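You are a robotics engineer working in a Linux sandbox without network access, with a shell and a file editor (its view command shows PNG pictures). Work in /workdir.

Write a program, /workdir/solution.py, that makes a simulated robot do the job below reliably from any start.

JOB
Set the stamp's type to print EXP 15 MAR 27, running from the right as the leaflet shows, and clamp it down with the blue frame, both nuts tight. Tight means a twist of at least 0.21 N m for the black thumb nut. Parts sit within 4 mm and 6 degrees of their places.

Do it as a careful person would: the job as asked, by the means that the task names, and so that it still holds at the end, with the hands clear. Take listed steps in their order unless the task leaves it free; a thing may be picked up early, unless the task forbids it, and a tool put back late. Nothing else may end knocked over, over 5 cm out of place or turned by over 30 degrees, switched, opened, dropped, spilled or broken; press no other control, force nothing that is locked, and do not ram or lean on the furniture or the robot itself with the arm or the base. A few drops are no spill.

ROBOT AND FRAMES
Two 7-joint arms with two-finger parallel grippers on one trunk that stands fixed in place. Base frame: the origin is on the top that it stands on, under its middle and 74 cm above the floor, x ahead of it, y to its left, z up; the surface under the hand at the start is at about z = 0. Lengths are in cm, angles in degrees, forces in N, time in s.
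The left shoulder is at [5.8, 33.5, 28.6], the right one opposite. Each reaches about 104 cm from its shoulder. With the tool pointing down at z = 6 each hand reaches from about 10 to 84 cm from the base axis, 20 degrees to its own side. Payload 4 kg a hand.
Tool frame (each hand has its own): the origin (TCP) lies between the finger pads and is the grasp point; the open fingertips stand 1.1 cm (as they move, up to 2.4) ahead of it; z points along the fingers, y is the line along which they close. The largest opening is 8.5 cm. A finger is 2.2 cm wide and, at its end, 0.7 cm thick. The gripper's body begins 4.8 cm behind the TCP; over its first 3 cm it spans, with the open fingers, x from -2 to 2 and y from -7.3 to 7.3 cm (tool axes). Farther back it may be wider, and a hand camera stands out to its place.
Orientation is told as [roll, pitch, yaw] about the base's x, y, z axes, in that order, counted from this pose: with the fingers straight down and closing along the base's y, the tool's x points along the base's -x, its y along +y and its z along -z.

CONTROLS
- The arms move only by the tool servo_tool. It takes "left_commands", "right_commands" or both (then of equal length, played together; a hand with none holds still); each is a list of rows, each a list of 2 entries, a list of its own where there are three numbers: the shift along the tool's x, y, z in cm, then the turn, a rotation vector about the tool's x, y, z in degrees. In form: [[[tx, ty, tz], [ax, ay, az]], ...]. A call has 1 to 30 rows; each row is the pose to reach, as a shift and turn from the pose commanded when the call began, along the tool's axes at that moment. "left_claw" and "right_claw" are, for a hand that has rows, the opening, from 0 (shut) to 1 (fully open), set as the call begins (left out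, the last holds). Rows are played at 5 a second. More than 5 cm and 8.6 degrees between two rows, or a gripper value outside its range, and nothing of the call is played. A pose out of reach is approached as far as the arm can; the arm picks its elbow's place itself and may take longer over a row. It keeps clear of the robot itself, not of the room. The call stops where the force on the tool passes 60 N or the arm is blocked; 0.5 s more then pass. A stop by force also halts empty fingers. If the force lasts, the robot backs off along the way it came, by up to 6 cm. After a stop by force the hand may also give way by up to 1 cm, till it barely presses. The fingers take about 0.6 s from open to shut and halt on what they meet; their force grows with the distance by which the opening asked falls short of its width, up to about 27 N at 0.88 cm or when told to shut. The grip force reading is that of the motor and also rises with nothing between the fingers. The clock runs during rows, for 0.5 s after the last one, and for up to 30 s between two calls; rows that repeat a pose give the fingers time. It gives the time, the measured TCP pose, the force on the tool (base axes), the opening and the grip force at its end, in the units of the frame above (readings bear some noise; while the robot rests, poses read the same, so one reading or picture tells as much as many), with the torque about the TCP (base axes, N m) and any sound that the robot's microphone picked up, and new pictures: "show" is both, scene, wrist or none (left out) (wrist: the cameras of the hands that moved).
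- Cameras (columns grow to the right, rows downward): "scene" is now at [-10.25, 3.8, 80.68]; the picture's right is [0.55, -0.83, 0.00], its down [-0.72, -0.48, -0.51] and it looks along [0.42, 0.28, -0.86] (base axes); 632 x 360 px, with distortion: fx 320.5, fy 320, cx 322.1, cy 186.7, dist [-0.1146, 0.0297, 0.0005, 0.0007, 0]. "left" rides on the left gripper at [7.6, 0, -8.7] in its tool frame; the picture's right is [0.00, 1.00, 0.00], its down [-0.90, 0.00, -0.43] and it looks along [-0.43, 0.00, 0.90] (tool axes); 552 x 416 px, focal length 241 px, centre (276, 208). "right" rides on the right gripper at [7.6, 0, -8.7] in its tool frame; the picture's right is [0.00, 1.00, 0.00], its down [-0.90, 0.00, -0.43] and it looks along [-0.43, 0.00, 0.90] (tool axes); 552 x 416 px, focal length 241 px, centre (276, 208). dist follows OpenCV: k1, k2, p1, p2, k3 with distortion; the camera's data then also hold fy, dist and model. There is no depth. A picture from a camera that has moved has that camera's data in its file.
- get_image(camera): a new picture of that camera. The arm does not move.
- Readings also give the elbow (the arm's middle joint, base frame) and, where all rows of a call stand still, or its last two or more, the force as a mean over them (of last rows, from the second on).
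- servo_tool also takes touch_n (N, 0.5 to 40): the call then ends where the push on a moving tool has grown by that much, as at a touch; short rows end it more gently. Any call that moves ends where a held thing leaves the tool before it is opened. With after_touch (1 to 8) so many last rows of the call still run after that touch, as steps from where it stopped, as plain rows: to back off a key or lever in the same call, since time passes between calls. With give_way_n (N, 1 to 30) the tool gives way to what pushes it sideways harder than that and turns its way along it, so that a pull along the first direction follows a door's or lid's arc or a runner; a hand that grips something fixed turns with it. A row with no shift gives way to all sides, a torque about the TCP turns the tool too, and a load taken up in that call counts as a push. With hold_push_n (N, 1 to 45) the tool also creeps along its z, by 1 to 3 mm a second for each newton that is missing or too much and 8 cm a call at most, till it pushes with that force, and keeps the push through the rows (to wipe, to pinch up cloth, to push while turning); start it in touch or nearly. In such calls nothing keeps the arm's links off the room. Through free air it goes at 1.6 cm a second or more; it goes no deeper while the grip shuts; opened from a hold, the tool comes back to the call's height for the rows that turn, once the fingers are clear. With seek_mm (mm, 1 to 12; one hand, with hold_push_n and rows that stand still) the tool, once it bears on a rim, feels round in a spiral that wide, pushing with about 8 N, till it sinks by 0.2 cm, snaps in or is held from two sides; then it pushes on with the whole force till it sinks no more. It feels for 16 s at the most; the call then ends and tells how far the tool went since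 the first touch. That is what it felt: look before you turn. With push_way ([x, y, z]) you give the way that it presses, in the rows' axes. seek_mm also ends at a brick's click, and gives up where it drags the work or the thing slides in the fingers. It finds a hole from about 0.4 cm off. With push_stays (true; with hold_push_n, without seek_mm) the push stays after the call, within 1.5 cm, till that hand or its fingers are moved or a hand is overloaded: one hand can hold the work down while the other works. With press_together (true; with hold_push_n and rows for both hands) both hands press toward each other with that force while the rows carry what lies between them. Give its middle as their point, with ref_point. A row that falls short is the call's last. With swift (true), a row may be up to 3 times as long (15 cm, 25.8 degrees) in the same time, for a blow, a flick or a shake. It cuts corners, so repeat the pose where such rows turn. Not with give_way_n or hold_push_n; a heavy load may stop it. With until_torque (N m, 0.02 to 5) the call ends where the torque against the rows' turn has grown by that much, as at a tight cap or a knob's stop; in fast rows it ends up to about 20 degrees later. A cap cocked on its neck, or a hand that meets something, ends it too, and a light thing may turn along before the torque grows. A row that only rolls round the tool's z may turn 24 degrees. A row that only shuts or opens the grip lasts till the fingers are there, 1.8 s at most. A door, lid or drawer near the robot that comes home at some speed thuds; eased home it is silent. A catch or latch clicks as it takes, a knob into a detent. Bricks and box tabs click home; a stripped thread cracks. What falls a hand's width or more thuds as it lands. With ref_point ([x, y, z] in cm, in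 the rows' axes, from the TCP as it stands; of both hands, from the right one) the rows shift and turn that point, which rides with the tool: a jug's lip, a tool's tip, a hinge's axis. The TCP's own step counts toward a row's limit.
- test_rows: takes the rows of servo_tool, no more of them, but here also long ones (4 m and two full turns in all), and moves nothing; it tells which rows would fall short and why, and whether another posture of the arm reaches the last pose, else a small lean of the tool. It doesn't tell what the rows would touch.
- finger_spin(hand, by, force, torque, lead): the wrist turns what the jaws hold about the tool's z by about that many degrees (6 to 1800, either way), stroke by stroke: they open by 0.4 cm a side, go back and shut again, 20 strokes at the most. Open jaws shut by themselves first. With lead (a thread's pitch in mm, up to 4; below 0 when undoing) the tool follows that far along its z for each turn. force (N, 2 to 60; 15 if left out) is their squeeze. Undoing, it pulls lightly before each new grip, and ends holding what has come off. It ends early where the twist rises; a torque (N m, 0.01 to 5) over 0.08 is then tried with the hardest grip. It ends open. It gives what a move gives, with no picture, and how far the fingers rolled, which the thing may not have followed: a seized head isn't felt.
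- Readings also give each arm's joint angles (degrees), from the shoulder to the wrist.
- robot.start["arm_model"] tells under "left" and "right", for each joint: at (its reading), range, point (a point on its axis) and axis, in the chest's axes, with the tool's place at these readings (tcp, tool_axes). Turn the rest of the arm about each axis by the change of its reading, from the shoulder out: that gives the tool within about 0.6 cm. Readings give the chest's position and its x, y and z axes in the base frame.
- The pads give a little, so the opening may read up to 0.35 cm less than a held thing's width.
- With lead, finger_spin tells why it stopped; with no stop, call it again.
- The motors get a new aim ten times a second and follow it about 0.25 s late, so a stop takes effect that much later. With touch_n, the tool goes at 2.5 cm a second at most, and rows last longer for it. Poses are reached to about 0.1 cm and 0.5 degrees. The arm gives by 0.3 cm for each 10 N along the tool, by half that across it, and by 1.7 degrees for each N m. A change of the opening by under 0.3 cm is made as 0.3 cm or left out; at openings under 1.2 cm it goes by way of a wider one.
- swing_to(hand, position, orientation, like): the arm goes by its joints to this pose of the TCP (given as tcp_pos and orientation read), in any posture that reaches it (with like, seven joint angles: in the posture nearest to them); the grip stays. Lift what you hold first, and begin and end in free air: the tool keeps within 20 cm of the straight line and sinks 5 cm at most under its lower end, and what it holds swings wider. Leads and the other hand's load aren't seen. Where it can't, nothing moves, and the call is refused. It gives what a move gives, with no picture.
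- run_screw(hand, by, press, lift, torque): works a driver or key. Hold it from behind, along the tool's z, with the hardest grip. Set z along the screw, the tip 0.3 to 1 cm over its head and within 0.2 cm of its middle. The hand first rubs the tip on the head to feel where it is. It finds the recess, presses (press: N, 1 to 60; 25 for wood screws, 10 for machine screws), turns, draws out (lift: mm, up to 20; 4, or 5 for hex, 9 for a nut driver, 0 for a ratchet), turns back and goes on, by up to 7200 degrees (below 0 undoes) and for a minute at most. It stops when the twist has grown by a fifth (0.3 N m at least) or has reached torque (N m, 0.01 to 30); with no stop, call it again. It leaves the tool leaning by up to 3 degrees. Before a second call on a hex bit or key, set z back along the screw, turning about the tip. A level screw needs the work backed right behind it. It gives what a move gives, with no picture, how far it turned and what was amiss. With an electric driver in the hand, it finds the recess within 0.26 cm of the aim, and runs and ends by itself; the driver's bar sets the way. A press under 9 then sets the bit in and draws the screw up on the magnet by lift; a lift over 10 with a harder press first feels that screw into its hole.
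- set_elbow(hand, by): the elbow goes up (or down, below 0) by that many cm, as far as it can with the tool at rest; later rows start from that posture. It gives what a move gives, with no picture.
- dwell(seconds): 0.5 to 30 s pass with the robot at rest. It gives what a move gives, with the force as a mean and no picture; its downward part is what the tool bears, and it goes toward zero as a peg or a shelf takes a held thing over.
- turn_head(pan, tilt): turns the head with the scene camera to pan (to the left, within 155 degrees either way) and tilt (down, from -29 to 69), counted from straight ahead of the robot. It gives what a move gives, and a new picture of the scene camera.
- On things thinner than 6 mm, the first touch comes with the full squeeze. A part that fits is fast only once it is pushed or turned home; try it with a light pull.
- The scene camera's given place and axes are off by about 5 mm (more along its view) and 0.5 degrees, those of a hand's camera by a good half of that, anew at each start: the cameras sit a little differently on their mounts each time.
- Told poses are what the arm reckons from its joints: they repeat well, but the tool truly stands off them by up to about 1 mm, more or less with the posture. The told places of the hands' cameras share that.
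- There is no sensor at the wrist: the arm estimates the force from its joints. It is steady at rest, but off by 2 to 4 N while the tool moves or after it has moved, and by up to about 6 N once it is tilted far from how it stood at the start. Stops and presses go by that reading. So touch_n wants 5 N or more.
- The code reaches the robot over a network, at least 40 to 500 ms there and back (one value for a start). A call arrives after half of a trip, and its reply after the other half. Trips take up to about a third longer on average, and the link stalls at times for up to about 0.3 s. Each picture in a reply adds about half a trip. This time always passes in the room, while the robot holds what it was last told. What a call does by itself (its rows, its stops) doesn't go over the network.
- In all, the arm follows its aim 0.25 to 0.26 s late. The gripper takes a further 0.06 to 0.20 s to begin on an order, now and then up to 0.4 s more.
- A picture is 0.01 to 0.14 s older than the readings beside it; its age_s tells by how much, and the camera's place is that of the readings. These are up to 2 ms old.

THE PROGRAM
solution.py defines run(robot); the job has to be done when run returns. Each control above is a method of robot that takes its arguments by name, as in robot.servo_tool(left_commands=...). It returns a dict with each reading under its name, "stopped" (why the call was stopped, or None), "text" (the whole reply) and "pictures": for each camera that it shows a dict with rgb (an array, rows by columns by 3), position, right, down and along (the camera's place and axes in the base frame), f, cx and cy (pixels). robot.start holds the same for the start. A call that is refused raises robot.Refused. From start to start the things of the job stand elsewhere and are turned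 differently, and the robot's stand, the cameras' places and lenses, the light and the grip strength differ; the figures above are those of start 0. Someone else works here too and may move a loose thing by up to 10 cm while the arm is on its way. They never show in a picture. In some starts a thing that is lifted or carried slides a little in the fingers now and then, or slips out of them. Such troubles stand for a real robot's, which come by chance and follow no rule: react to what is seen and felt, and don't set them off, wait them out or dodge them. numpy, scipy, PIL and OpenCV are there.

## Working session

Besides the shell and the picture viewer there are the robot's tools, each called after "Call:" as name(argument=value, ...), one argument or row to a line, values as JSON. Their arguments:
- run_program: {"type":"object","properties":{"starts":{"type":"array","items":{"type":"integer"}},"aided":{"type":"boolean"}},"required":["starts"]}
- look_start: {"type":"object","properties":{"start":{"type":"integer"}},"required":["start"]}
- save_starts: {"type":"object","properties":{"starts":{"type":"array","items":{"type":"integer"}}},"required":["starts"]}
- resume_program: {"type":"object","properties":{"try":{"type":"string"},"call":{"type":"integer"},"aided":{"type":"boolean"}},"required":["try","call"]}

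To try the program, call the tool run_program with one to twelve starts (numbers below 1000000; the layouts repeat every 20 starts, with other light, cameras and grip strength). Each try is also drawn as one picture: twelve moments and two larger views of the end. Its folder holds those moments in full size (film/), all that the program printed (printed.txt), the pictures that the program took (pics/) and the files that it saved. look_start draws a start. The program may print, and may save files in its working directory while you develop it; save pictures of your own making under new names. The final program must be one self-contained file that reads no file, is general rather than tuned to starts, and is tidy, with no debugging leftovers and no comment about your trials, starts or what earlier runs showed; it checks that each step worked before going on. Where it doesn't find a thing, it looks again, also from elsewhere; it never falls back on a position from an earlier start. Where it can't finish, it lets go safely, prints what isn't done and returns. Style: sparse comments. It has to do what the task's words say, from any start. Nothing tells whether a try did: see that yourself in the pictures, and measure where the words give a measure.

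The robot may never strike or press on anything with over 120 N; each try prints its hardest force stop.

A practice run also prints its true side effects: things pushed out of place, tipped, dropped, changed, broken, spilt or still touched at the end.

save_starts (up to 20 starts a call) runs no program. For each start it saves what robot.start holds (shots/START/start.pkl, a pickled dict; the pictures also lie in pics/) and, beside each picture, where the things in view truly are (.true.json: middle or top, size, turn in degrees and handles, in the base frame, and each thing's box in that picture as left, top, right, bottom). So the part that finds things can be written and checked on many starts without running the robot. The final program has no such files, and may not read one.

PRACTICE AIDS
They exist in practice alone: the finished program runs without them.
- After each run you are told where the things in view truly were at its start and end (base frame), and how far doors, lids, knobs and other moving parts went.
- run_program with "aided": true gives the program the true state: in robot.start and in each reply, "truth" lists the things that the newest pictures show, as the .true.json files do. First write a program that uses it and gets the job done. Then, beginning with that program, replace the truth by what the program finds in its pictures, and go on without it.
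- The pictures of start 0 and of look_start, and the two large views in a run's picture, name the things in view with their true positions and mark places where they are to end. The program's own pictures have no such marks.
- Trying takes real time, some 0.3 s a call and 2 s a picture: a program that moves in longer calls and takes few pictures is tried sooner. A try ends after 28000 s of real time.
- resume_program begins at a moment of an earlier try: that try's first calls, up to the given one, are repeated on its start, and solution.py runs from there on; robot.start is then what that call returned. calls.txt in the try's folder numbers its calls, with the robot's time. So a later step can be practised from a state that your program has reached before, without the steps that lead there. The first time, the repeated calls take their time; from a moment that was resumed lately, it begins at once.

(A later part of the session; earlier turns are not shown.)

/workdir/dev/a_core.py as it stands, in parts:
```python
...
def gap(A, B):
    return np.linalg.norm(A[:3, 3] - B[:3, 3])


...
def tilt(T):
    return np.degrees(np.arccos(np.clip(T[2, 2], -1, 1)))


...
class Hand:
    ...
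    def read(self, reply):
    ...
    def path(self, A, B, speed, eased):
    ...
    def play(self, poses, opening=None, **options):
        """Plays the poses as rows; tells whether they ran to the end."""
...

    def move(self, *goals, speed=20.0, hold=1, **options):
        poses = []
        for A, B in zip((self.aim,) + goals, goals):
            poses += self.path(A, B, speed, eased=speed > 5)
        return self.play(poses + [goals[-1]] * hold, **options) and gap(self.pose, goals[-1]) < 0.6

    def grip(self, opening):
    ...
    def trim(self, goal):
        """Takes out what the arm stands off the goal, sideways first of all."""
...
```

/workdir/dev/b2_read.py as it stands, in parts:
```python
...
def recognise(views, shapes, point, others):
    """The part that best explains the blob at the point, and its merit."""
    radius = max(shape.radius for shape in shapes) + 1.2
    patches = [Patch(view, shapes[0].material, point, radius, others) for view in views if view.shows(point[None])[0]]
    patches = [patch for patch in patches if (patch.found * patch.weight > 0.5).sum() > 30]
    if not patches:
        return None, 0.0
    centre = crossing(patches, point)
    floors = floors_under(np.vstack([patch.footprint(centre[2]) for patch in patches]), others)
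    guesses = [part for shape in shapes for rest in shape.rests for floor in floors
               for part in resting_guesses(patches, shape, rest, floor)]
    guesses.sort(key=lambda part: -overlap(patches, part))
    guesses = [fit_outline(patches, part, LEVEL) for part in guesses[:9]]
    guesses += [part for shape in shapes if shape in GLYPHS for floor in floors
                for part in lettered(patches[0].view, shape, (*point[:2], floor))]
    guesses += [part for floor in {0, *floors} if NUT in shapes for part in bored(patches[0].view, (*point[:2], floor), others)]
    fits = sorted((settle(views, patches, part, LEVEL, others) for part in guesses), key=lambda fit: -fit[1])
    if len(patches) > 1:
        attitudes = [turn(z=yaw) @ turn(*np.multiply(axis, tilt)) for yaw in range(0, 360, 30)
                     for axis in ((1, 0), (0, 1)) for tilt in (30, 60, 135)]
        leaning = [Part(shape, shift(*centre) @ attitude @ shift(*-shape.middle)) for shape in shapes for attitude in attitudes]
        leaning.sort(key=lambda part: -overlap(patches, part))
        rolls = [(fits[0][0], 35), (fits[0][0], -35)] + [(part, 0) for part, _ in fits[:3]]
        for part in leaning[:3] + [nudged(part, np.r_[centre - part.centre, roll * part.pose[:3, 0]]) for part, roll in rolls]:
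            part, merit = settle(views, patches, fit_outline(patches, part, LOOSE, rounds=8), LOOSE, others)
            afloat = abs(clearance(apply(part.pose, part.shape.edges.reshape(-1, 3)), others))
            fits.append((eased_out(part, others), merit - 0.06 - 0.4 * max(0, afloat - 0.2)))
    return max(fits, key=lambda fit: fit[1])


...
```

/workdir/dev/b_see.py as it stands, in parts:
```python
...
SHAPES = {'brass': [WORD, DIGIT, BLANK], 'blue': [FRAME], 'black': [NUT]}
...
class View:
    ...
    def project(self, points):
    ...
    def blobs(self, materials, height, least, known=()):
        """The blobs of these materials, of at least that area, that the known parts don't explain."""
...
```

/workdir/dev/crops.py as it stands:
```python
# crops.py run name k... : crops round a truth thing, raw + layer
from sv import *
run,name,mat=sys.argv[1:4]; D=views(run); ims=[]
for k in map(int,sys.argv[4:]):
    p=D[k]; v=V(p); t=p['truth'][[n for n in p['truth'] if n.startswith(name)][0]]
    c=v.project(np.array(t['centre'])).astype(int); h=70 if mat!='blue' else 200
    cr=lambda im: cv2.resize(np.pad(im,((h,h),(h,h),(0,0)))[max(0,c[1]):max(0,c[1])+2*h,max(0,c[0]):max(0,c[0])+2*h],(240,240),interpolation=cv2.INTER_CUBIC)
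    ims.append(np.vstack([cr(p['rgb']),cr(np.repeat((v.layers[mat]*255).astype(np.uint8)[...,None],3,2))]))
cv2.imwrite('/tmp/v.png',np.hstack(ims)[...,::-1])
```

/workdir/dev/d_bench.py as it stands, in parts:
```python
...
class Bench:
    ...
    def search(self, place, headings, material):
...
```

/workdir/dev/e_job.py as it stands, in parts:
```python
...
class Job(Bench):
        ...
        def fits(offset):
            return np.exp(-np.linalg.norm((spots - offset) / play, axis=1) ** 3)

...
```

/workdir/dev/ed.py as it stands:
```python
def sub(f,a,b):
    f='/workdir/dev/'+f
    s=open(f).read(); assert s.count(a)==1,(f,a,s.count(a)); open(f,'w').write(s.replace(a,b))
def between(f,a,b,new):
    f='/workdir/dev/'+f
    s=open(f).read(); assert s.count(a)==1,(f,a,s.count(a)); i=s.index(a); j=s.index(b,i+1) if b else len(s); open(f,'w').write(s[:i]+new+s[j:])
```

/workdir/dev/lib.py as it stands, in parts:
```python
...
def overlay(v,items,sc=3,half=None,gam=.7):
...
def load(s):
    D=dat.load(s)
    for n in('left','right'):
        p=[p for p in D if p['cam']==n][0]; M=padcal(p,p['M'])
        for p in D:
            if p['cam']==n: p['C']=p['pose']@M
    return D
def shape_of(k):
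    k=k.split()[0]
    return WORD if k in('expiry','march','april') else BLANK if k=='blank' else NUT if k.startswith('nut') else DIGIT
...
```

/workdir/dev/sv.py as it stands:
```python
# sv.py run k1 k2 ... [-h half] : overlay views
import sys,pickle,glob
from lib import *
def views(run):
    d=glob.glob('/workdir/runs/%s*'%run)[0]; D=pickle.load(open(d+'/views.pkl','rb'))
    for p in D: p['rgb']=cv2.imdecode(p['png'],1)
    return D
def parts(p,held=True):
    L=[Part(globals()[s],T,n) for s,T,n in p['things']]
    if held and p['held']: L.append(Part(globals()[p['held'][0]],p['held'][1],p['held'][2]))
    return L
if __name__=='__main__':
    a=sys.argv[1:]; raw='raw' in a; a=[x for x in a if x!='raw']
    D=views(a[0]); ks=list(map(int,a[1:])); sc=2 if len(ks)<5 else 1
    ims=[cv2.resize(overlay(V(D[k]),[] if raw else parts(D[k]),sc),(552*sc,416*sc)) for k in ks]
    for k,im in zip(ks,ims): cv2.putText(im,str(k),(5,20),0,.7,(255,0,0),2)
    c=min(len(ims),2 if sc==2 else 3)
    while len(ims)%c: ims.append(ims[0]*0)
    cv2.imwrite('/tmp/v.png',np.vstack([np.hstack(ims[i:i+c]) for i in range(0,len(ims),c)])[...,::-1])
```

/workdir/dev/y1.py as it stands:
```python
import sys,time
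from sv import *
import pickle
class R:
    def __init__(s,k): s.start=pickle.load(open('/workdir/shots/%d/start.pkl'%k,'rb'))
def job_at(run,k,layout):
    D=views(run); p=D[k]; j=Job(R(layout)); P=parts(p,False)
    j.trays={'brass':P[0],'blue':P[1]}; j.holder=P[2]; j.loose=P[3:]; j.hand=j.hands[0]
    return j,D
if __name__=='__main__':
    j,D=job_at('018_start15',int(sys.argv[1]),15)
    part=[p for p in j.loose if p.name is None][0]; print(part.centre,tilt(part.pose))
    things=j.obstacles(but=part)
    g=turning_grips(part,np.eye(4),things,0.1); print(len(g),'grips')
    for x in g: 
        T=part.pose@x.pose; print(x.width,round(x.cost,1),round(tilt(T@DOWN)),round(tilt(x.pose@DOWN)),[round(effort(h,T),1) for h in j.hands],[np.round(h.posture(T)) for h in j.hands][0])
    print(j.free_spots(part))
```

```bash
cd /workdir/dev; awk '/STEP type MAR/{f=1} f' ../runs/028_start336/log.txt | grep -E 'STEP|SLIP|FAULT|mishap|\* plan|inspect|gripped|lowered|T march|T type tray|confirm (MAR|None)|drag|snatch|test' | cut -c1-200 | head -70
```

```text
  * STEP type MAR
  * plan MAR right lean 0.00 0.00 width 1.60 4.40 cost 0
  * confirm MAR MAR [32.77 4.90 1.90] [-0.01 0.02 0.00] 1.81 1.16
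  * gripped 1.58 1.60 0.01 0.02
  T march type [32.8, 4.9, 7.4] -90.0 0
  T march type [24.5, -9.7, 3.0] -89.0 51
  * SLIP MAR [25.00 -11.73 7.34]
  * mishap
  * inspect 3 (None [25.03 -9.57 2.60] 90.77 180.00) 1.03
  * plan None left lean 30.00 60.00 width 2.20 5.00 cost 13.62
  * confirm None None [24.92 -10.06 2.60] [-0.11 -0.49 0.00] 2.57 0.88
  T march type [24.7, -9.8, 3.2] -88.0 36
  * gripped 2.48 2.20 -0.03 0.01
  T march type [25.2, -9.6, 6.9] -87.0 14
  * SLIP None [25.00 -10.03 7.30]
  * mishap
  T march type [24.7, -10.2, 3.3] -90.0 17
  * inspect 3 (None [24.73 -10.10 2.45] -85.34 102.09) 1.04
  * plan None left lean 12.09 12.09 width 3.30 4.70 cost 9.87
  * confirm None None [24.76 -10.14 2.45] [0.04 -0.04 0.00] 1.10 0.98
  T march type [24.7, -10.2, 3.3] -90.0 16
  T march type [24.8, -10.2, 3.3] -90.0 16
  T march type [24.8, -10.2, 3.3] -90.0 15
  * gripped 3.40 3.30 -0.02 -0.11
  T march type [24.7, -10.2, 3.3] -90.0 21
  * SLIP None [24.72 -10.14 7.11]
  * mishap
  * inspect 3 (None [24.76 -10.13 2.45] -91.85 102.09) 1.03
  * plan None left lean 2.91 2.91 width 3.30 4.70 cost 8.02
  * confirm None None [24.12 -10.16 2.45] [-0.63 -0.03 0.00] 1.42 0.98
  * mishap
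  * plan None left lean 14.20 14.20 width 2.60 5.40 cost 6.00
  * confirm None None [24.45 -10.13 2.45] [0.32 0.04 0.00] 7.83 0.97
  T march type [24.7, -10.1, 3.4] -91.0 20
  * gripped 3.63 2.60 0.01 0.01
  T march type [24.7, -10.1, 3.3] -90.0 20
  * mishap
  * inspect 3 (None [24.76 -10.16 2.45] -90.93 102.09) 1.04
  * snatch [24.76 -10.16 2.60]
  * inspect 3 (None [24.81 -10.13 2.45] 101.00 102.09) 1.02
  * plan None left lean 2.91 2.91 width 3.30 4.70 cost 9.52
  * confirm None None [25.60 -10.17 2.45] [0.79 -0.04 0.00] 10.01 1.09
  * mishap
  * plan None left lean 2.91 2.91 width 3.30 4.70 cost 8.02
  * confirm None None [25.53 -10.17 2.45] [-0.07 -0.00 0.00] 4.27 1.08
  T march type [24.7, -10.2, 3.3] -90.0 20
  * gripped 3.37 3.30 0.04 -0.03
  T march type [24.8, -10.1, 7.8] -92.0 20
  T march type [38.4, -1.6, 7.8] 151.0 20
  T march type [38.3, -1.6, 4.3] 151.0 20
  T march type [38.3, -1.6, 3.4] 151.0 20
  T march type [38.4, -1.6, 1.8] 151.0 20
  * lowered None [0.00 0.06 -0.00] [0.20 1.50 -1.00]
  T march type [38.1, -2.2, 1.4] 149.0 0
  * confirm None None [37.95 -2.37 1.05] [-0.05 -0.08 0.00] 0.58 1.01
  * plan None left lean 57.09 45.00 width 3.30 6.10 cost 14.61
#628 test left left hand would fall short: row 6 (row 6: joint 6, 7 at its end (1 is at the shoulder); short by 0.2 cm and 40.0 degrees; another posture of the arm reaches the last pose)
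  * confirm None None [38.11 -2.25 1.05] [0.16 0.12 0.00] 1.29 0.98
  * gripped 3.27 3.30 -0.02 0.05
  T march type [38.1, -2.2, 7.8] 149.0 0
  T march type [35.1, -5.5, 7.6] 25.0 94
  T march type [34.0, -6.5, 7.2] 0.0 103
  T march type [34.0, -6.5, 3.7] 0.0 103
  T march type [34.0, -6.5, 2.8] 1.0 103
  T march type [34.0, -6.5, 1.2] 0.0 103
  * lowered None [0.01 -0.03 -0.01] [1.50 1.40 -0.90]
  T march type [34.0, -6.5, 1.0] 0.0 102
  * confirm None None [34.01 -6.41 1.30] [0.01 -0.12 0.00] 6.73 0.77
  * plan None left lean 7.50 7.50 width 3.30 6.10 cost 0.14
  * confirm None None [33.97 -6.40 1.30] [-0.04 0.01 0.00] 6.30 0.88
```

```bash
cd /workdir/dev; awk '/STEP type MAR/{f=1} f' ../runs/028_start336/log.txt | grep -E 'LOOK|inspect|confirm (MAR|None)|T march|blob|\* plan' | sed -e 's/ \[.*LOOK/ LOOK/' | cut -c1-120 | head -90 | tr '\n' ';' | sed -e 's/;#[0-9]* [0-9]*s servo//g' -e 's/;  /\n/g'
```

```text
  * plan MAR right lean 0.00 0.00 width 1.60 4.40 cost 0 r LOOK80  
* confirm MAR MAR [32.77 4.90 1.90] [-0.01 0.02 0.00] 1.81 1.16
T march type [32.8, 4.9, 7.4] -90.0 0
T march type [24.5, -9.7, 3.0] -89.0 51 r LOOK81   r LOOK82  
* blob [24.42 -10.20 1.80] 11.90 (None [24.92 -9.72 2.35] 83.93 102.09) 1.02 r LOOK83   r LOOK84   r LOOK85  
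* inspect 3 (None [25.03 -9.57 2.60] 90.77 180.00) 1.03
* plan None left lean 30.00 60.00 width 2.20 5.00 cost 13.62 l LOOK86  
* confirm None None [24.92 -10.06 2.60] [-0.11 -0.49 0.00] 2.57 0.88
T march type [24.7, -9.8, 3.2] -88.0 36
T march type [25.2, -9.6, 6.9] -87.0 14
T march type [24.7, -10.2, 3.3] -90.0 17 l LOOK87   l LOOK88  
* blob [24.38 -9.61 1.80] 12.88 (None [24.72 -10.08 2.45] 90.97 102.09) 1.10 l LOOK89   l LOOK90   l LOOK91  
* inspect 3 (None [24.73 -10.10 2.45] -85.34 102.09) 1.04
* plan None left lean 12.09 12.09 width 3.30 4.70 cost 9.87 l LOOK92  
* confirm None None [24.76 -10.14 2.45] [0.04 -0.04 0.00] 1.10 0.98
T march type [24.7, -10.2, 3.3] -90.0 16
T march type [24.8, -10.2, 3.3] -90.0 16
T march type [24.8, -10.2, 3.3] -90.0 15
T march type [24.7, -10.2, 3.3] -90.0 21 l LOOK93   l LOOK94  
* blob [24.40 -9.99 1.80] 13.42 (None [24.70 -10.10 2.45] -84.69 102.09) 1.11 l LOOK95   l LOOK96   l LOOK97  
* inspect 3 (None [24.76 -10.13 2.45] -91.85 102.09) 1.03
* plan None left lean 2.91 2.91 width 3.30 4.70 cost 8.02 l LOOK98  
* confirm None None [24.12 -10.16 2.45] [-0.63 -0.03 0.00] 1.42 0.98
* plan None left lean 14.20 14.20 width 2.60 5.40 cost 6.00 l LOOK99  
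* confirm None None [24.45 -10.13 2.45] [0.32 0.04 0.00] 7.83 0.97
T march type [24.7, -10.1, 3.4] -91.0 20
T march type [24.7, -10.1, 3.3] -90.0 20 l LOOK100   l LOOK101  
* blob [24.48 -9.69 1.80] 12.92 (None [24.70 -9.97 2.45] 89.97 102.09) 1.08 l LOOK102   l LOOK103   l LOOK104  
* inspect 3 (None [24.76 -10.16 2.45] -90.93 102.09) 1.04 l LOOK105  
* blob [24.41 -10.30 1.80] 13.53 (None [24.76 -10.10 2.45] -80.88 102.09) 1.08 l LOOK106   l LOOK107   l LOOK108  
* inspect 3 (None [24.81 -10.13 2.45] 101.00 102.09) 1.02
* plan None left lean 2.91 2.91 width 3.30 4.70 cost 9.52 l LOOK109  
* confirm None None [25.60 -10.17 2.45] [0.79 -0.04 0.00] 10.01 1.09
* plan None left lean 2.91 2.91 width 3.30 4.70 cost 8.02 l LOOK110  
* confirm None None [25.53 -10.17 2.45] [-0.07 -0.00 0.00] 4.27 1.08
T march type [24.7, -10.2, 3.3] -90.0 20
T march type [24.8, -10.1, 7.8] -92.0 20
T march type [38.4, -1.6, 7.8] 151.0 20
T march type [38.3, -1.6, 4.3] 151.0 20
T march type [38.3, -1.6, 3.4] 151.0 20
T march type [38.4, -1.6, 1.8] 151.0 20
T march type [38.1, -2.2, 1.4] 149.0 0 l LOOK111  
* confirm None None [37.95 -2.37 1.05] [-0.05 -0.08 0.00] 0.58 1.01
* plan None left lean 57.09 45.00 width 3.30 6.10 cost 14.61 l LOOK112  
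* confirm None None [38.11 -2.25 1.05] [0.16 0.12 0.00] 1.29 0.98
T march type [38.1, -2.2, 7.8] 149.0 0
T march type [35.1, -5.5, 7.6] 25.0 94
T march type [34.0, -6.5, 7.2] 0.0 103
T march type [34.0, -6.5, 3.7] 0.0 103
T march type [34.0, -6.5, 2.8] 1.0 103
T march type [34.0, -6.5, 1.2] 0.0 103
T march type [34.0, -6.5, 1.0] 0.0 102 l LOOK113  
* confirm None None [34.01 -6.41 1.30] [0.01 -0.12 0.00] 6.73 0.77
* plan None left lean 7.50 7.50 width 3.30 6.10 cost 0.14 l LOOK114  
* confirm None None [33.97 -6.40 1.30] [-0.04 0.01 0.00] 6.30 0.88;
```

```bash
cd /workdir/dev; python crops.py 028_start336 march brass 80 83 89 90 111 113; cp /tmp/v.png /tmp/a.png; python sv.py 028_start323 12 13; python -c "
import cv2,numpy as np; im=cv2.imread('/tmp/v.png'); im=cv2.resize(im,None,fx=.55,fy=.55,interpolation=cv2.INTER_AREA); a=cv2.imread('/tmp/a.png'); a=cv2.resize(a,(im.shape[1],a.shape[0]*im.shape[1]//a.shape[1]),interpolation=cv2.INTER_AREA); cv2.imwrite('/tmp/v.png',np.vstack([a,im]))"
```

```text
(no output)
```

View /tmp/v.png

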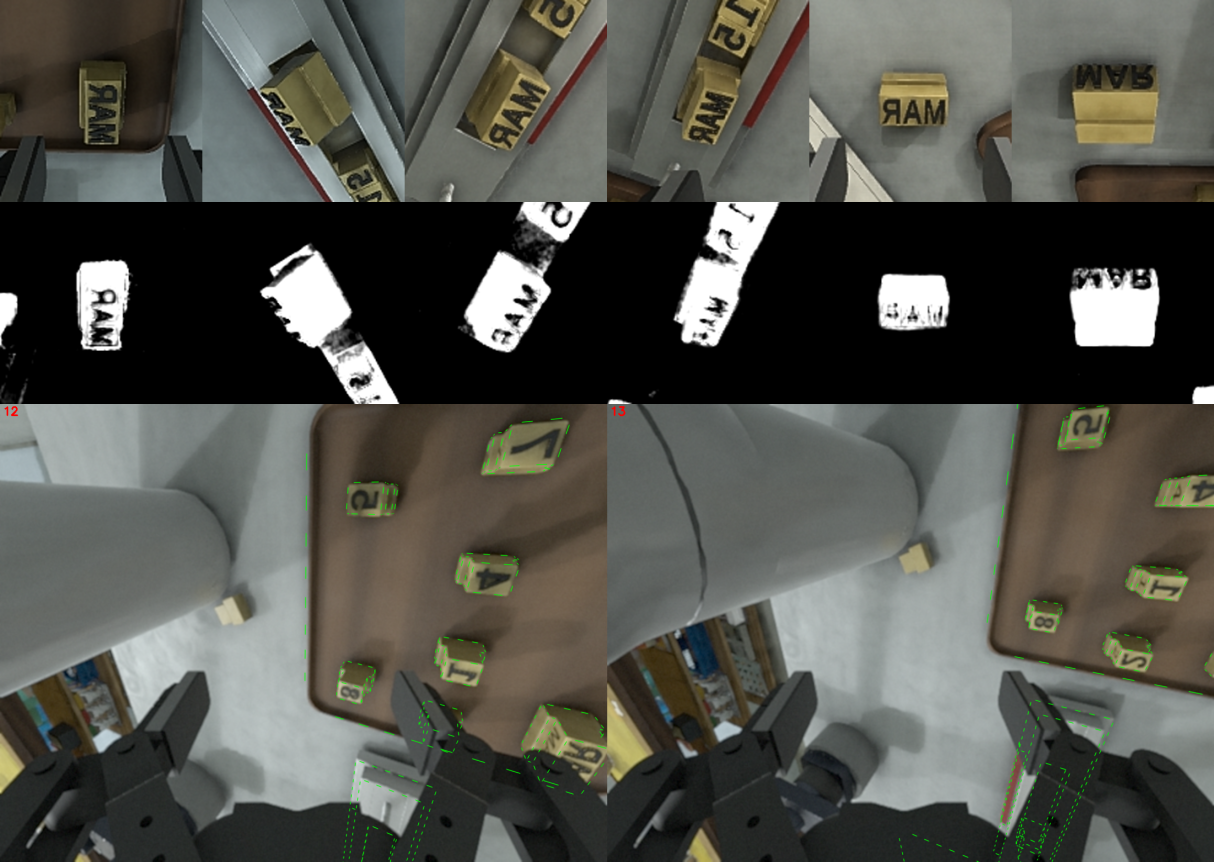

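```bash
cd /workdir/dev; awk '/STEP type blank/{f=1} /STEP type 1/{f=0} f' ../runs/028_start336/log.txt | grep -E 'LOOK|inspect|confirm (blank|None)|T blank|blob|\* plan|gripped|mishap|lowered|touch|snatch|drag' | sed -e 's/ \[.*LOOK/ LOOK/' | cut -c1-120 | head -130 | tr '\n' ';' | sed -e 's/;#[0-9]* [0-9]*s servo . LOOK/ L/g' -e 's/;  /\n/g'
```

```text
  * plan blank left lean 0.00 0.00 width 1.60 4.40 cost 0 L8  
* confirm blank blank [21.20 11.27 1.75] [0.03 -0.03 0.00] 1.91 1.09
* gripped 1.58 1.60 0.02 0.01
T blank type [21.2, 11.3, 7.2] -90.0 0
T blank type [30.9, -12.2, 1.1] -91.0 94
* mishap L9   L10  
* blob [30.82 -12.48 1.80] 4.97 (None [30.99 -12.29 1.07] -96.77 105.26) 0.99 L11   L12   L13  
* inspect 3 (None [30.86 -12.25 1.14] -90.37 93.42) 1.04
* FAULT ('any', 'drag')
* drag [30.86 -12.25 4.72] [3.00 -0.02 0.00]
T blank type [31.0, -12.2, 1.1] -90.0 91
T blank type [34.0, -12.5, 1.1] -91.0 90
T blank type [33.9, -12.4, 1.1] -91.0 90
* mishap L14   L15  
* blob [33.92 -12.62 1.80] 4.11 (None [33.90 -12.55 1.15] -87.39 180.00) 1.02 L16   L17   L18  
* inspect 3 (None [33.88 -12.42 1.13] -91.03 90.47) 1.07
* plan None left lean 45.49 45.00 width 1.30 4.10 cost 13.12 L19  
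* confirm None blank [33.85 -12.36 1.13] [-0.03 0.06 0.00] 1.49 1.13
* mishap
* plan blank left lean 45.49 45.00 width 1.30 4.10 cost 13.12 L20  
* confirm blank blank [33.86 -12.36 1.13] [0.01 0.00 0.00] 0.19 1.13
* mishap L21   L22  
* blob [34.05 -12.52 1.80] 3.79 (None [33.96 -12.51 1.15] 92.72 180.00) 1.01 L23   L24   L25  
* inspect 3 (None [33.88 -12.45 1.13] -90.36 89.48) 1.05
* snatch [33.88 -12.45 0.00]
* plan None left lean 0.00 0.00 width 4.40 7.20 cost 0
* mishap L26   L27  
* blob [33.91 -12.60 1.80] 4.37 (None [33.86 -12.64 1.30] -86.74 180.00) 0.98 L28   L29   L30  
* inspect 3 (None [33.88 -12.40 1.11] -89.90 89.72) 1.07
* plan None left lean 44.73 45.00 width 1.30 4.10 cost 13.03
* plan None left lean 44.73 45.00 width 1.30 4.10 cost 13.03 L31  
* confirm None None [33.94 -12.47 1.11] [0.06 -0.07 0.00] 0.32 1.06
* mishap L32   L33  
* blob [34.10 -12.51 1.80] 3.86 (None [33.98 -12.48 1.15] 90.58 180.00) 1.03 L34   L35   L36  
* inspect 3 (None [33.88 -12.43 1.10] -90.42 90.34) 1.06
* plan None left lean 45.35 45.00 width 1.30 4.10 cost 13.10 L37  
* confirm None blank [33.87 -12.43 1.10] [-0.02 -0.00 0.00] 1.97 1.10
* mishap
* drag [33.87 -12.43 4.62] [3.00 -0.13 0.00] L38  
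* blob [33.91 -12.61 1.80] 4.05 (None [33.92 -12.55 1.15] 92.59 180.00) 1.00 L39   L40   L41  
* inspect 3 (None [33.89 -12.46 1.10] -90.15 90.00) 1.03
* plan None left lean 45.00 45.00 width 1.30 4.10 cost 13.06
* plan None left lean 45.00 45.00 width 1.30 4.10 cost 13.06 L42  
* confirm None None [33.91 -12.44 1.10] [0.02 0.02 0.00] 0.35 1.07
* mishap L43   L44  
* blob [34.07 -12.52 1.80] 3.87 (None [33.96 -12.52 1.15] -90.98 180.00) 1.02 L45   L46   L47  
* inspect 3 (None [33.87 -12.42 1.16] -90.53 89.38) 1.05
* plan None left lean 44.40 45.00 width 1.30 4.10 cost 12.99
* plan None left lean 29.40 60.00 width 1.30 4.10 cost 12.58 L48  
* confirm None blank [33.80 -12.40 1.16] [-0.08 0.03 0.00] 0.62 1.12
* mishap
* snatch [33.80 -12.40 0.00]
* plan None left lean 0.00 0.00 width 4.40 7.20 cost 0
T blank type [33.9, -12.4, 1.1] -90.0 90
* gripped 1.32 4.40 0.05 0.01
T blank type [33.9, -12.3, 7.2] -90.0 90
T blank type [14.0, -6.4, 7.2] -180.0 90
T blank type [14.0, -6.4, 3.6] -180.0 90
T blank type [14.0, -6.4, 2.6] -180.0 90
T blank type [14.0, -6.4, 1.1] -180.0 90
* lowered None [0.03 0.05 -0.00] [1.20 0.40 0.20]
T blank type [14.0, -6.5, 1.1] -180.0 90 L49  
* confirm None blank [13.96 -6.46 1.15] [-0.04 -0.17 0.00] 0.26 1.05
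* plan blank left lean 0.00 0.00 width 1.60 4.40 cost 0 L50  
* confirm blank blank [13.96 -6.60 1.15] [-0.00 -0.14 0.00] 10.97 0.82
T blank type [14.0, -6.6, 1.1] -178.0 91
* gripped 2.44 1.60 0.07 0.04
T blank type [14.0, -6.6, 1.1] -178.0 90
* mishap L51   L52  
* blob [14.06 -6.82 1.80] 3.67 (None [13.97 -6.70 1.15] -178.38 180.00) 1.04 L53   L54   L55  
* inspect 3 (None [13.97 -6.62 1.12] -178.34 89.44) 1.02
* plan None left lean 44.92 45.00 width 2.30 5.10 cost 16.55 L56  
* confirm None None [14.03 -6.62 1.12] [0.05 0.00 0.00] 0.22 1.05
T blank type [14.0, -6.6, 1.1] -178.0 91
* gripped 2.31 2.30 0.03 -0.00
T blank type [14.0, -6.6, 7.3] -178.0 91
T blank type [14.1, -12.3, 6.6] 149.0 90
T blank type [14.0, -12.3, 3.1] 149.0 90
T blank type [14.0, -12.3, 2.3] 153.0 90
T blank type [14.1, -12.3, 0.7] 152.0 90
* lowered None [-0.07 -0.06 0.00] [2.10 -0.70 -0.50];
```

```bash
cd /workdir/dev; awk '/LOOK19/{f=1} /LOOK21/{f=0} f' ../runs/028_start336/log.txt | sed -e 's/servo //' | cut -c1-330;  awk '/\* snatch/{f=1} /LOOK26/{exit} f' ../runs/028_start336/log.txt | sed -e 's/servo //' | cut -c1-330; awk '/LOOK37/{f=1} /LOOK38/{exit} f' ../runs/028_start336/log.txt | sed -e 's/servo //' | cut -c1-330
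```

```text
#89 135s l [32.1, -12.33, 8.17] [2.4, -45.2, -2.8] F[1.4, 0.7, -1.1] o4.16 J[91, 47, 9, 105, 62, 44, 45] E[6, 2, 57]  LOOK19  
  * confirm None blank [33.85 -12.36 1.13] [-0.03 0.06 0.00] 1.49 1.13
  * mishap
  * plan blank left lean 45.49 45.00 width 1.30 4.10 cost 13.12
#91 136s l [32.06, -12.32, 8.15] [2.4, -45.2, -1.5] F[1.2, -0.1, -0.1] o4.16 J[91, 47, 9, 104, 61, 46, 45] E[6, 2, 57] _claw=0.48   
#93 137s l [32.06, -12.33, 8.16] [2.4, -45.2, -1.5] F[1.2, 0.0, 0.0] o4.16 J[91, 47, 9, 104, 61, 46, 45] E[6, 2, 57]  LOOK20  
  * confirm blank blank [33.86 -12.36 1.13] [0.01 0.00 0.00] 0.19 1.13
#94 139s l [32.07, -12.21, 4.88] [2.4, -45.2, -1.5] F[1.0, -0.2, 1.6] o4.16 J[91, 51, 10, 104, 63, 43, 41] E[6, 0, 55]    
  * mishap
#95 140s l [32.03, -12.37, 8.63] [2.3, -45.2, -1.5] F[1.5, -1.6, -1.0] o4.16 J[90, 46, 8, 104, 61, 46, 46] E[6, 2, 58]    
#97 146s l [24.84, -13.14, 14.17] [-1.5, -8.9, 112.4] F[1.4, 0.9, 0.0] o8.51 J[71, 41, 5, 80, -2, 69, 1] E[15, 7, 60] _claw=1.0   
#98 147s l [24.4, -13.19, 14.57] [0.0, -10.5, 120.1] F[0.9, 3.0, 0.2] o8.51 J[70, 41, 5, 78, -5, 72, -4] E[16, 7, 60] _claw=1.0   
  * snatch [33.88 -12.45 0.00]
  * plan None left lean 0.00 0.00 width 4.40 7.20 cost 0
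#121 170s l [33.84, -12.29, 8.15] [-0.6, -0.1, -180.0] F[0.1, 2.4, -0.5] o7.23 J[71, 45, 22, 86, -18, 53, -44] E[16, 5, 58] _claw=0.85   
#123 172s l [33.87, -12.23, 4.65] [-0.6, -0.1, -180.0] F[0.2, 1.3, 0.6] o7.23 J[70, 48, 20, 87, -20, 49, -43] E[17, 4, 57]    
  * mishap
#124 173s l [33.86, -12.27, 8.67] [-0.5, -0.1, 180.0] F[0.8, 1.1, -1.5] o7.23 J[71, 44, 21, 86, -18, 54, -44] E[16, 5, 59]    
#126 177s l [24.31, -13.2, 14.61] [-0.2, -10.3, 120.0] F[2.5, 1.7, -1.9] o8.51 J[71, 41, 6, 78, -5, 72, -4] E[15, 7, 60] _claw=1.0   
#193 264s l [32.13, -12.39, 8.15] [1.8, -45.2, -1.8] F[1.7, 0.9, -0.2] o4.12 J[74, 48, -16, 104, 76, 60, 37] E[15, 3, 57]  LOOK37  
  * confirm None blank [33.87 -12.43 1.10] [-0.02 -0.00 0.00] 1.97 1.10
  * mishap
  * drag [33.87 -12.43 4.62] [3.00 -0.13 0.00]
#195 269s l [33.72, -12.28, 8.53] [-2.5, 0.6, 112.4] F[0.5, 2.2, 1.2] o0.00 J[46, 45, -23, 87, 24, 52, -10] E[27, 12, 58] _claw=0.0   
#196 270s l [33.86, -12.24, 8.62] [-0.3, -0.5, 120.0] F[1.8, 0.7, 0.0] o0.00 J[45, 46, -23, 85, 20, 54, -14] E[27, 12, 58] _claw=0.0   
#198 273s l [33.39, -11.54, 15.13] [-0.3, -10.2, 120.1] F[1.3, 1.8, -2.0] o8.51 J[47, 46, -24, 70, 17, 77, -11] E[27, 11, 58] _claw=1.0   
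```

```bash
cd /workdir/dev; python - <<'E'
from ed import *
sub('a_core.py','''        return self.play(poses + [goals[-1]] * hold, **options) and gap(self.pose, goals[-1]) < 0.6
''','''        if not self.play(poses + [goals[-1]], **options):
            return False
        if gap(self.pose, goals[-1]) > 0.4 and np.linalg.norm(self.force) < 8:
            self.trim(goals[-1])
        return gap(self.pose, goals[-1]) < 0.6
''')
sub('a_core.py','speed=20.0, hold=1, **options','speed=20.0, **options')
E
grep -n "hold=" *.py | head; cat > z21.py <<'E'
# collect brass inspections with truth
from z4 import *
import re
res=[]
for d in sorted(glob.glob('/workdir/runs/0[12][0-9]_*'))[int(sys.argv[1])::2]:
    run=d.split('/')[-1]
    if int(run[:3])<17 or not os.path.exists(d+'/views.pkl'): continue
    L=open(d+'/log.txt').read().split('\n'); k=0; cases=[]; blobs=[]; step=''
    for l in L:
        if m:=re.search(r'LOOK(\d+)',l): k=int(m[1])
        if 'STEP' in l: step=l
        if m:=re.search(r'\* blob \[(.*?)\]',l): blobs.append(np.array(m[1].split(),float))
        m=re.search(r'inspect (\d) \((\S+) \[(.*)\] (\S+) (\S+)\) (\S+)',l)
        if m and 'type' in step:
            c=np.array(m[3].split(),float); b=min(blobs[-4:],key=lambda b:np.linalg.norm((b-c)[:2]))
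            cases.append((k,int(m[1]),b))
    if not cases: continue
    D=pickle.load(open(d+'/views.pkl','rb')); seen=[]
    for k,n,b in cases:
        if k>=len(D): continue
        T=[t for nm,t in D[k]['truth'].items() if nm.endswith(' type')]
        if not T: continue
        t=min(T,key=lambda t:np.linalg.norm(t['centre'][:2]-b[:2]))
        if np.linalg.norm(t['centre'][:2]-b[:2])>2 or sum(s==(t['centre'],t['tilt']) for s in seen)>1: continue
        seen.append((t['centre'],t['tilt']))
        res.append((run,k,b,[{x:p[x] for x in p if x!='truth'} for p in D[k-n+1:k+1]],t))
pickle.dump(res,open('/tmp/insp%s.pkl'%sys.argv[1],'wb')); print(len(res))
E
export OMP_NUM_THREADS=1 OPENBLAS_NUM_THREADS=1; python z21.py 0 & python z21.py 1; wait
cat > z22.py <<'E'
from z4 import *
R_=(pickle.load(open('/tmp/insp0.pkl','rb'))+pickle.load(open('/tmp/insp1.pkl','rb')))
out=[]
for i,(run,k,b,ps,t) in enumerate(R_):
    if (len(sys.argv)>3 and str(i) not in sys.argv[3:]) or (len(sys.argv)<=3 and i%2!=int(sys.argv[1])): continue
    vs=[V(p|{'rgb':cv2.imdecode(p['png'],1)}) for p in ps]; things=parts(ps[-1],False); t0=time.time()
    part,merit=recognise(vs,SHAPES['brass'],b,things)
    if part is None: out.append((i,run,k,9,999,0,False,0,t['tilt'],0,0)); continue
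    out.append((i,run,k,np.linalg.norm((part.centre-t['centre'])[:2]),abs(tilt(part.pose)-t['tilt']),merit,part.shape is shape_of(t['name']),part.name,t['tilt'],tilt(part.pose),time.time()-t0))
    if len(sys.argv)>3: print(out[-1],part.centre,t['centre'])
pickle.dump(out,open('/tmp/r_%s_%s.pkl'%(sys.argv[2],sys.argv[1]),'wb'))
E
cat > z23.py <<'E'
import pickle,sys,numpy as np
for tag in sys.argv[1:]:
    o=sorted(pickle.load(open('/tmp/r_%s_0.pkl'%tag,'rb'))+pickle.load(open('/tmp/r_%s_1.pkl'%tag,'rb')))
    bad=[r for r in o if r[3]>.45 or r[4]>15 or not r[6] or r[5]<.62]
    print(tag,len(o),'bad',len(bad),'time %.1f'%np.mean([r[10] for r in o]))
    for r in bad: print('  %d %s %d d%.1f merit %.2f shape %s %s true %.0f got %.0f'%(r[0],r[1].replace('start',''),r[2],r[3],r[5],r[6],r[7],r[8],r[9]))
E
python z22.py 0 old & python z22.py 1 old; wait; python z23.py old
```

```text
base.py:12:    def go(s,p=None,R=None,claw=None,step=4.,astep=8.,hold=1,**kw):
base.py:32:        return s.go(cam-R@np.array([7.6,0,-8.7]),R,show='wrist',hold=2,**kw)
base.py:35:    p=np.array(p,float); o=A.go(p,R,hold=2,**kw)
base.py:39:        o=A.go(A.p+e,hold=2)
e2.py:17:        R.go(claw=c,hold=4,show='wrist')
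e3.py:13:        R.go([x,y+off,11],claw=3.4); R.go([x,y+off,7.5],show='wrist',hold=2)
e3.py:14:        R.go([x,y+off,4.5],step=1); R.go(claw=0,hold=1); R.go([x,y+off,11],show='wrist',hold=2)
e3.py:16:        R.go([25,t+.15,11]); R.go([25,t+.15,8.3 if k else 7],show='wrist',hold=2)
e3.py:18:        R.go([25,t-.05,5.35],step=.05,hold=3)
e3.py:19:        R.go([25,t+.02,5.35],step=.05,hold=2)
36
38
old 74 bad 33 time 1.4
  0 018_4 7 d9.0 merit 0.00 shape False 0 true 0 got 0
  1 018_4 24 d0.4 merit 0.89 shape True None true 0 got 180
  2 018_4 28 d0.2 merit 0.94 shape False 4 true 0 got 0
  8 020_9 7 d0.1 merit 0.60 shape True MAR true 0 got 0
  9 023_61 7 d9.0 merit 0.00 shape False 0 true 0 got 0
  10 023_63 7 d9.0 merit 0.00 shape False 0 true 0 got 0
  11 023_69 7 d9.0 merit 0.00 shape False 0 true 0 got 0
  14 024_88 44 d1.6 merit 0.88 shape False None true 0 got 149
  15 024_88 50 d1.1 merit 0.92 shape False None true 0 got 135
  18 024_95 18 d0.5 merit 0.68 shape True None true 102 got 102
  19 024_95 37 d0.5 merit 0.71 shape False blank true 102 got 0
  21 025_184 7 d9.0 merit 0.00 shape False 0 true 0 got 0
  22 025_190 7 d9.0 merit 0.00 shape False 0 true 0 got 0
  24 026_184 7 d9.0 merit 0.00 shape False 0 true 0 got 0
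  25 026_188 7 d9.0 merit 0.00 shape False 0 true 0 got 0
  30 027_311 12 d0.9 merit 0.65 shape True None true 102 got 147
  32 028_188 7 d9.0 merit 0.00 shape False 0 true 0 got 0
  35 028_331 7 d9.0 merit 0.00 shape False 0 true 0 got 0
  40 019_4 7 d9.0 merit 0.00 shape False 0 true 0 got 0
  43 020_8 7 d9.0 merit 0.00 shape False 0 true 0 got 0
  44 023_66 10 d0.6 merit 0.99 shape True None true 42 got 102
  46 023_68 29 d1.8 merit 0.90 shape False None true 0 got 150
  47 023_68 41 d1.9 merit 0.78 shape False None true 0 got 133
  48 023_70 22 d1.0 merit 0.99 shape True None true 58 got 180
  50 024_90 29 d1.8 merit 0.67 shape True None true 0 got 156
  51 024_90 34 d1.7 merit 0.68 shape True None true 0 got 116
  54 025_198 7 d9.0 merit 0.00 shape False 0 true 0 got 0
  55 026_198 7 d9.0 merit 0.00 shape False 0 true 0 got 0
  69 028_336 85 d0.5 merit 1.03 shape True None true 51 got 180
  70 028_336 91 d0.1 merit 1.03 shape True None true 17 got 102
  71 028_336 97 d0.2 merit 1.03 shape True None true 21 got 102
  72 028_336 104 d0.2 merit 1.03 shape True None true 20 got 102
  73 028_336 108 d0.1 merit 1.03 shape True None true 20 got 102
```

```bash
cd /workdir/dev; python - <<'E'
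from ed import *
sub('z21.py','blobs[-4:]','blobs[-14:]')
sub('z21.py',"t=min(T,key=lambda t:np.linalg.norm(t['centre'][:2]-b[:2]))","t=min(T,key=lambda t:np.linalg.norm(t['centre'][:2]-b[:2])+3*any(np.linalg.norm(p.centre-t['centre'])<.6 for p in parts(D[k],False)[3:]))")
sub('z21.py',"[:2]-b[:2])>2 or","[:2]-b[:2])>2.5 or any(np.linalg.norm(p.centre-t['centre'])<.6 for p in parts(D[k],False)[3:]) or")
E
export OMP_NUM_THREADS=1 OPENBLAS_NUM_THREADS=1; python z21.py 0 & python z21.py 1; wait;python z22.py 0 old & python z22.py 1 old; wait; python z23.py old
```

```text
38
36
old 74 bad 18 time 1.8
  1 018_4 24 d0.4 merit 0.89 shape True None true 0 got 180
  2 018_4 28 d0.2 merit 0.94 shape False 4 true 0 got 0
  14 024_88 44 d0.6 merit 0.88 shape True None true 90 got 149
  15 024_88 50 d0.3 merit 0.92 shape True None true 90 got 135
  18 024_95 18 d0.5 merit 0.68 shape True None true 102 got 102
  19 024_95 37 d0.5 merit 0.71 shape False blank true 102 got 0
  30 027_311 12 d0.9 merit 0.65 shape True None true 102 got 147
  44 023_66 10 d0.6 merit 0.99 shape True None true 42 got 102
  46 023_68 29 d0.5 merit 0.90 shape True None true 90 got 150
  47 023_68 41 d0.6 merit 0.78 shape True None true 90 got 133
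  48 023_70 22 d1.0 merit 0.99 shape True None true 58 got 180
  50 024_90 29 d0.6 merit 0.67 shape False None true 0 got 156
  51 024_90 34 d0.5 merit 0.68 shape False None true 0 got 116
  69 028_336 85 d0.5 merit 1.03 shape True None true 51 got 180
  70 028_336 91 d0.1 merit 1.03 shape True None true 17 got 102
  71 028_336 97 d0.2 merit 1.03 shape True None true 21 got 102
  72 028_336 104 d0.2 merit 1.03 shape True None true 20 got 102
  73 028_336 108 d0.0 merit 1.03 shape True None true 20 got 102
```

```bash
cd /workdir/dev; cat > z24.py <<'E'
from z4 import *
R_=(pickle.load(open('/tmp/insp0.pkl','rb'))+pickle.load(open('/tmp/insp1.pkl','rb')))
cols=[]
for i in map(int,sys.argv[2:]):
    run,k,b,ps,t=R_[i]; vs=[V(p|{'rgb':cv2.imdecode(p['png'],1)}) for p in ps]
    P=[recognise(vs,SHAPES['brass'],b,parts(ps[-1],False))[0]] if sys.argv[1]=='fit' else []
    ims=[]
    for v in (vs*3)[:3]:
        im=overlay(v,P,2); c=(v.project(np.array(t['centre']))*2).astype(int); h=75
        ims.append(np.pad(im,((h,h),(h,h),(0,0)))[max(c[1],0):max(c[1],0)+2*h,max(c[0],0):max(c[0],0)+2*h].copy())
    cv2.putText(ims[0],str(i),(2,14),0,.5,(255,0,0),2); cols.append(np.vstack(ims))
while len(cols)%8 and len(cols)>8: cols.append(cols[0]*0)
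cv2.imwrite('/tmp/v.png',np.vstack([np.hstack(cols[i:i+8]) for i in range(0,len(cols),8)])[...,::-1])
E
python z24.py raw 1 2 14 15 18 19 30 44 46 47 48 50 69 70 71 73
```

```text
(no output)
```

View /tmp/v.png

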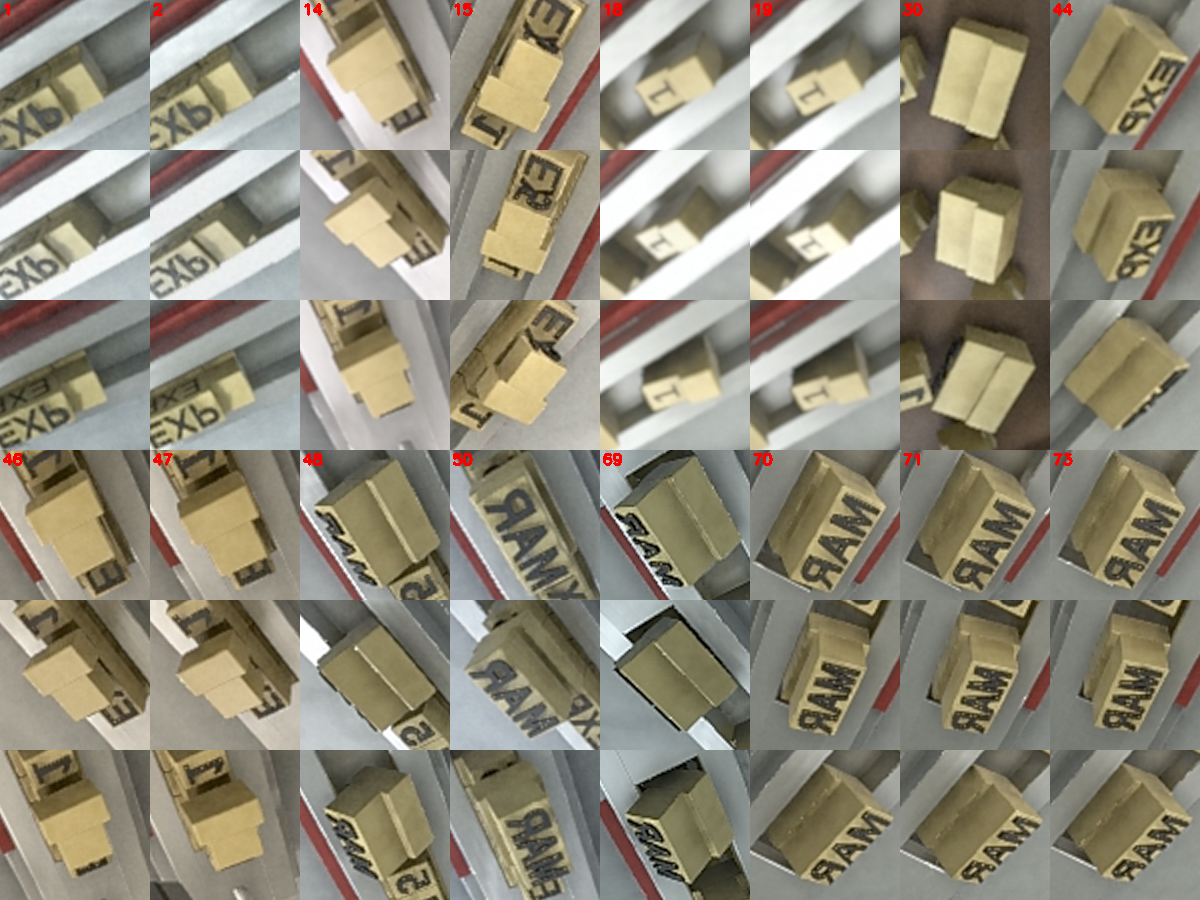

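```bash
cd /workdir/dev; python - <<'E'
from ed import *
sub('b2_read.py',"rolls = [(fits[0][0], 35), (fits[0][0], -35)] + [(part, 0) for part, _ in fits[:3]]","rolls = [(fits[0][0], roll) for roll in range(30, 360, 30)] + [(part, 0) for part, _ in fits[:3]]")
E
export OMP_NUM_THREADS=1 OPENBLAS_NUM_THREADS=1; python z22.py 0 a & python z22.py 1 a; wait; python z23.py a
```

```text
a 74 bad 16 time 2.8
  1 018_4 24 d0.4 merit 0.89 shape True None true 0 got 180
  2 018_4 28 d0.2 merit 0.94 shape False 4 true 0 got 0
  14 024_88 44 d0.6 merit 0.88 shape True None true 90 got 149
  15 024_88 50 d0.3 merit 0.92 shape True None true 90 got 135
  18 024_95 18 d0.5 merit 0.68 shape True None true 102 got 102
  19 024_95 37 d0.5 merit 0.71 shape False blank true 102 got 0
  30 027_311 12 d0.9 merit 0.65 shape True None true 102 got 147
  47 023_68 41 d0.6 merit 0.78 shape True None true 90 got 133
  48 023_70 22 d1.0 merit 0.99 shape True None true 58 got 180
  50 024_90 29 d0.6 merit 0.67 shape False None true 0 got 156
  51 024_90 34 d0.4 merit 0.68 shape True None true 0 got 96
  69 028_336 85 d0.5 merit 1.03 shape True None true 51 got 180
  70 028_336 91 d0.1 merit 1.03 shape True None true 17 got 102
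  71 028_336 97 d0.2 merit 1.03 shape True None true 21 got 102
  72 028_336 104 d0.2 merit 1.03 shape True None true 20 got 102
  73 028_336 108 d0.0 merit 1.03 shape True None true 20 got 102
```

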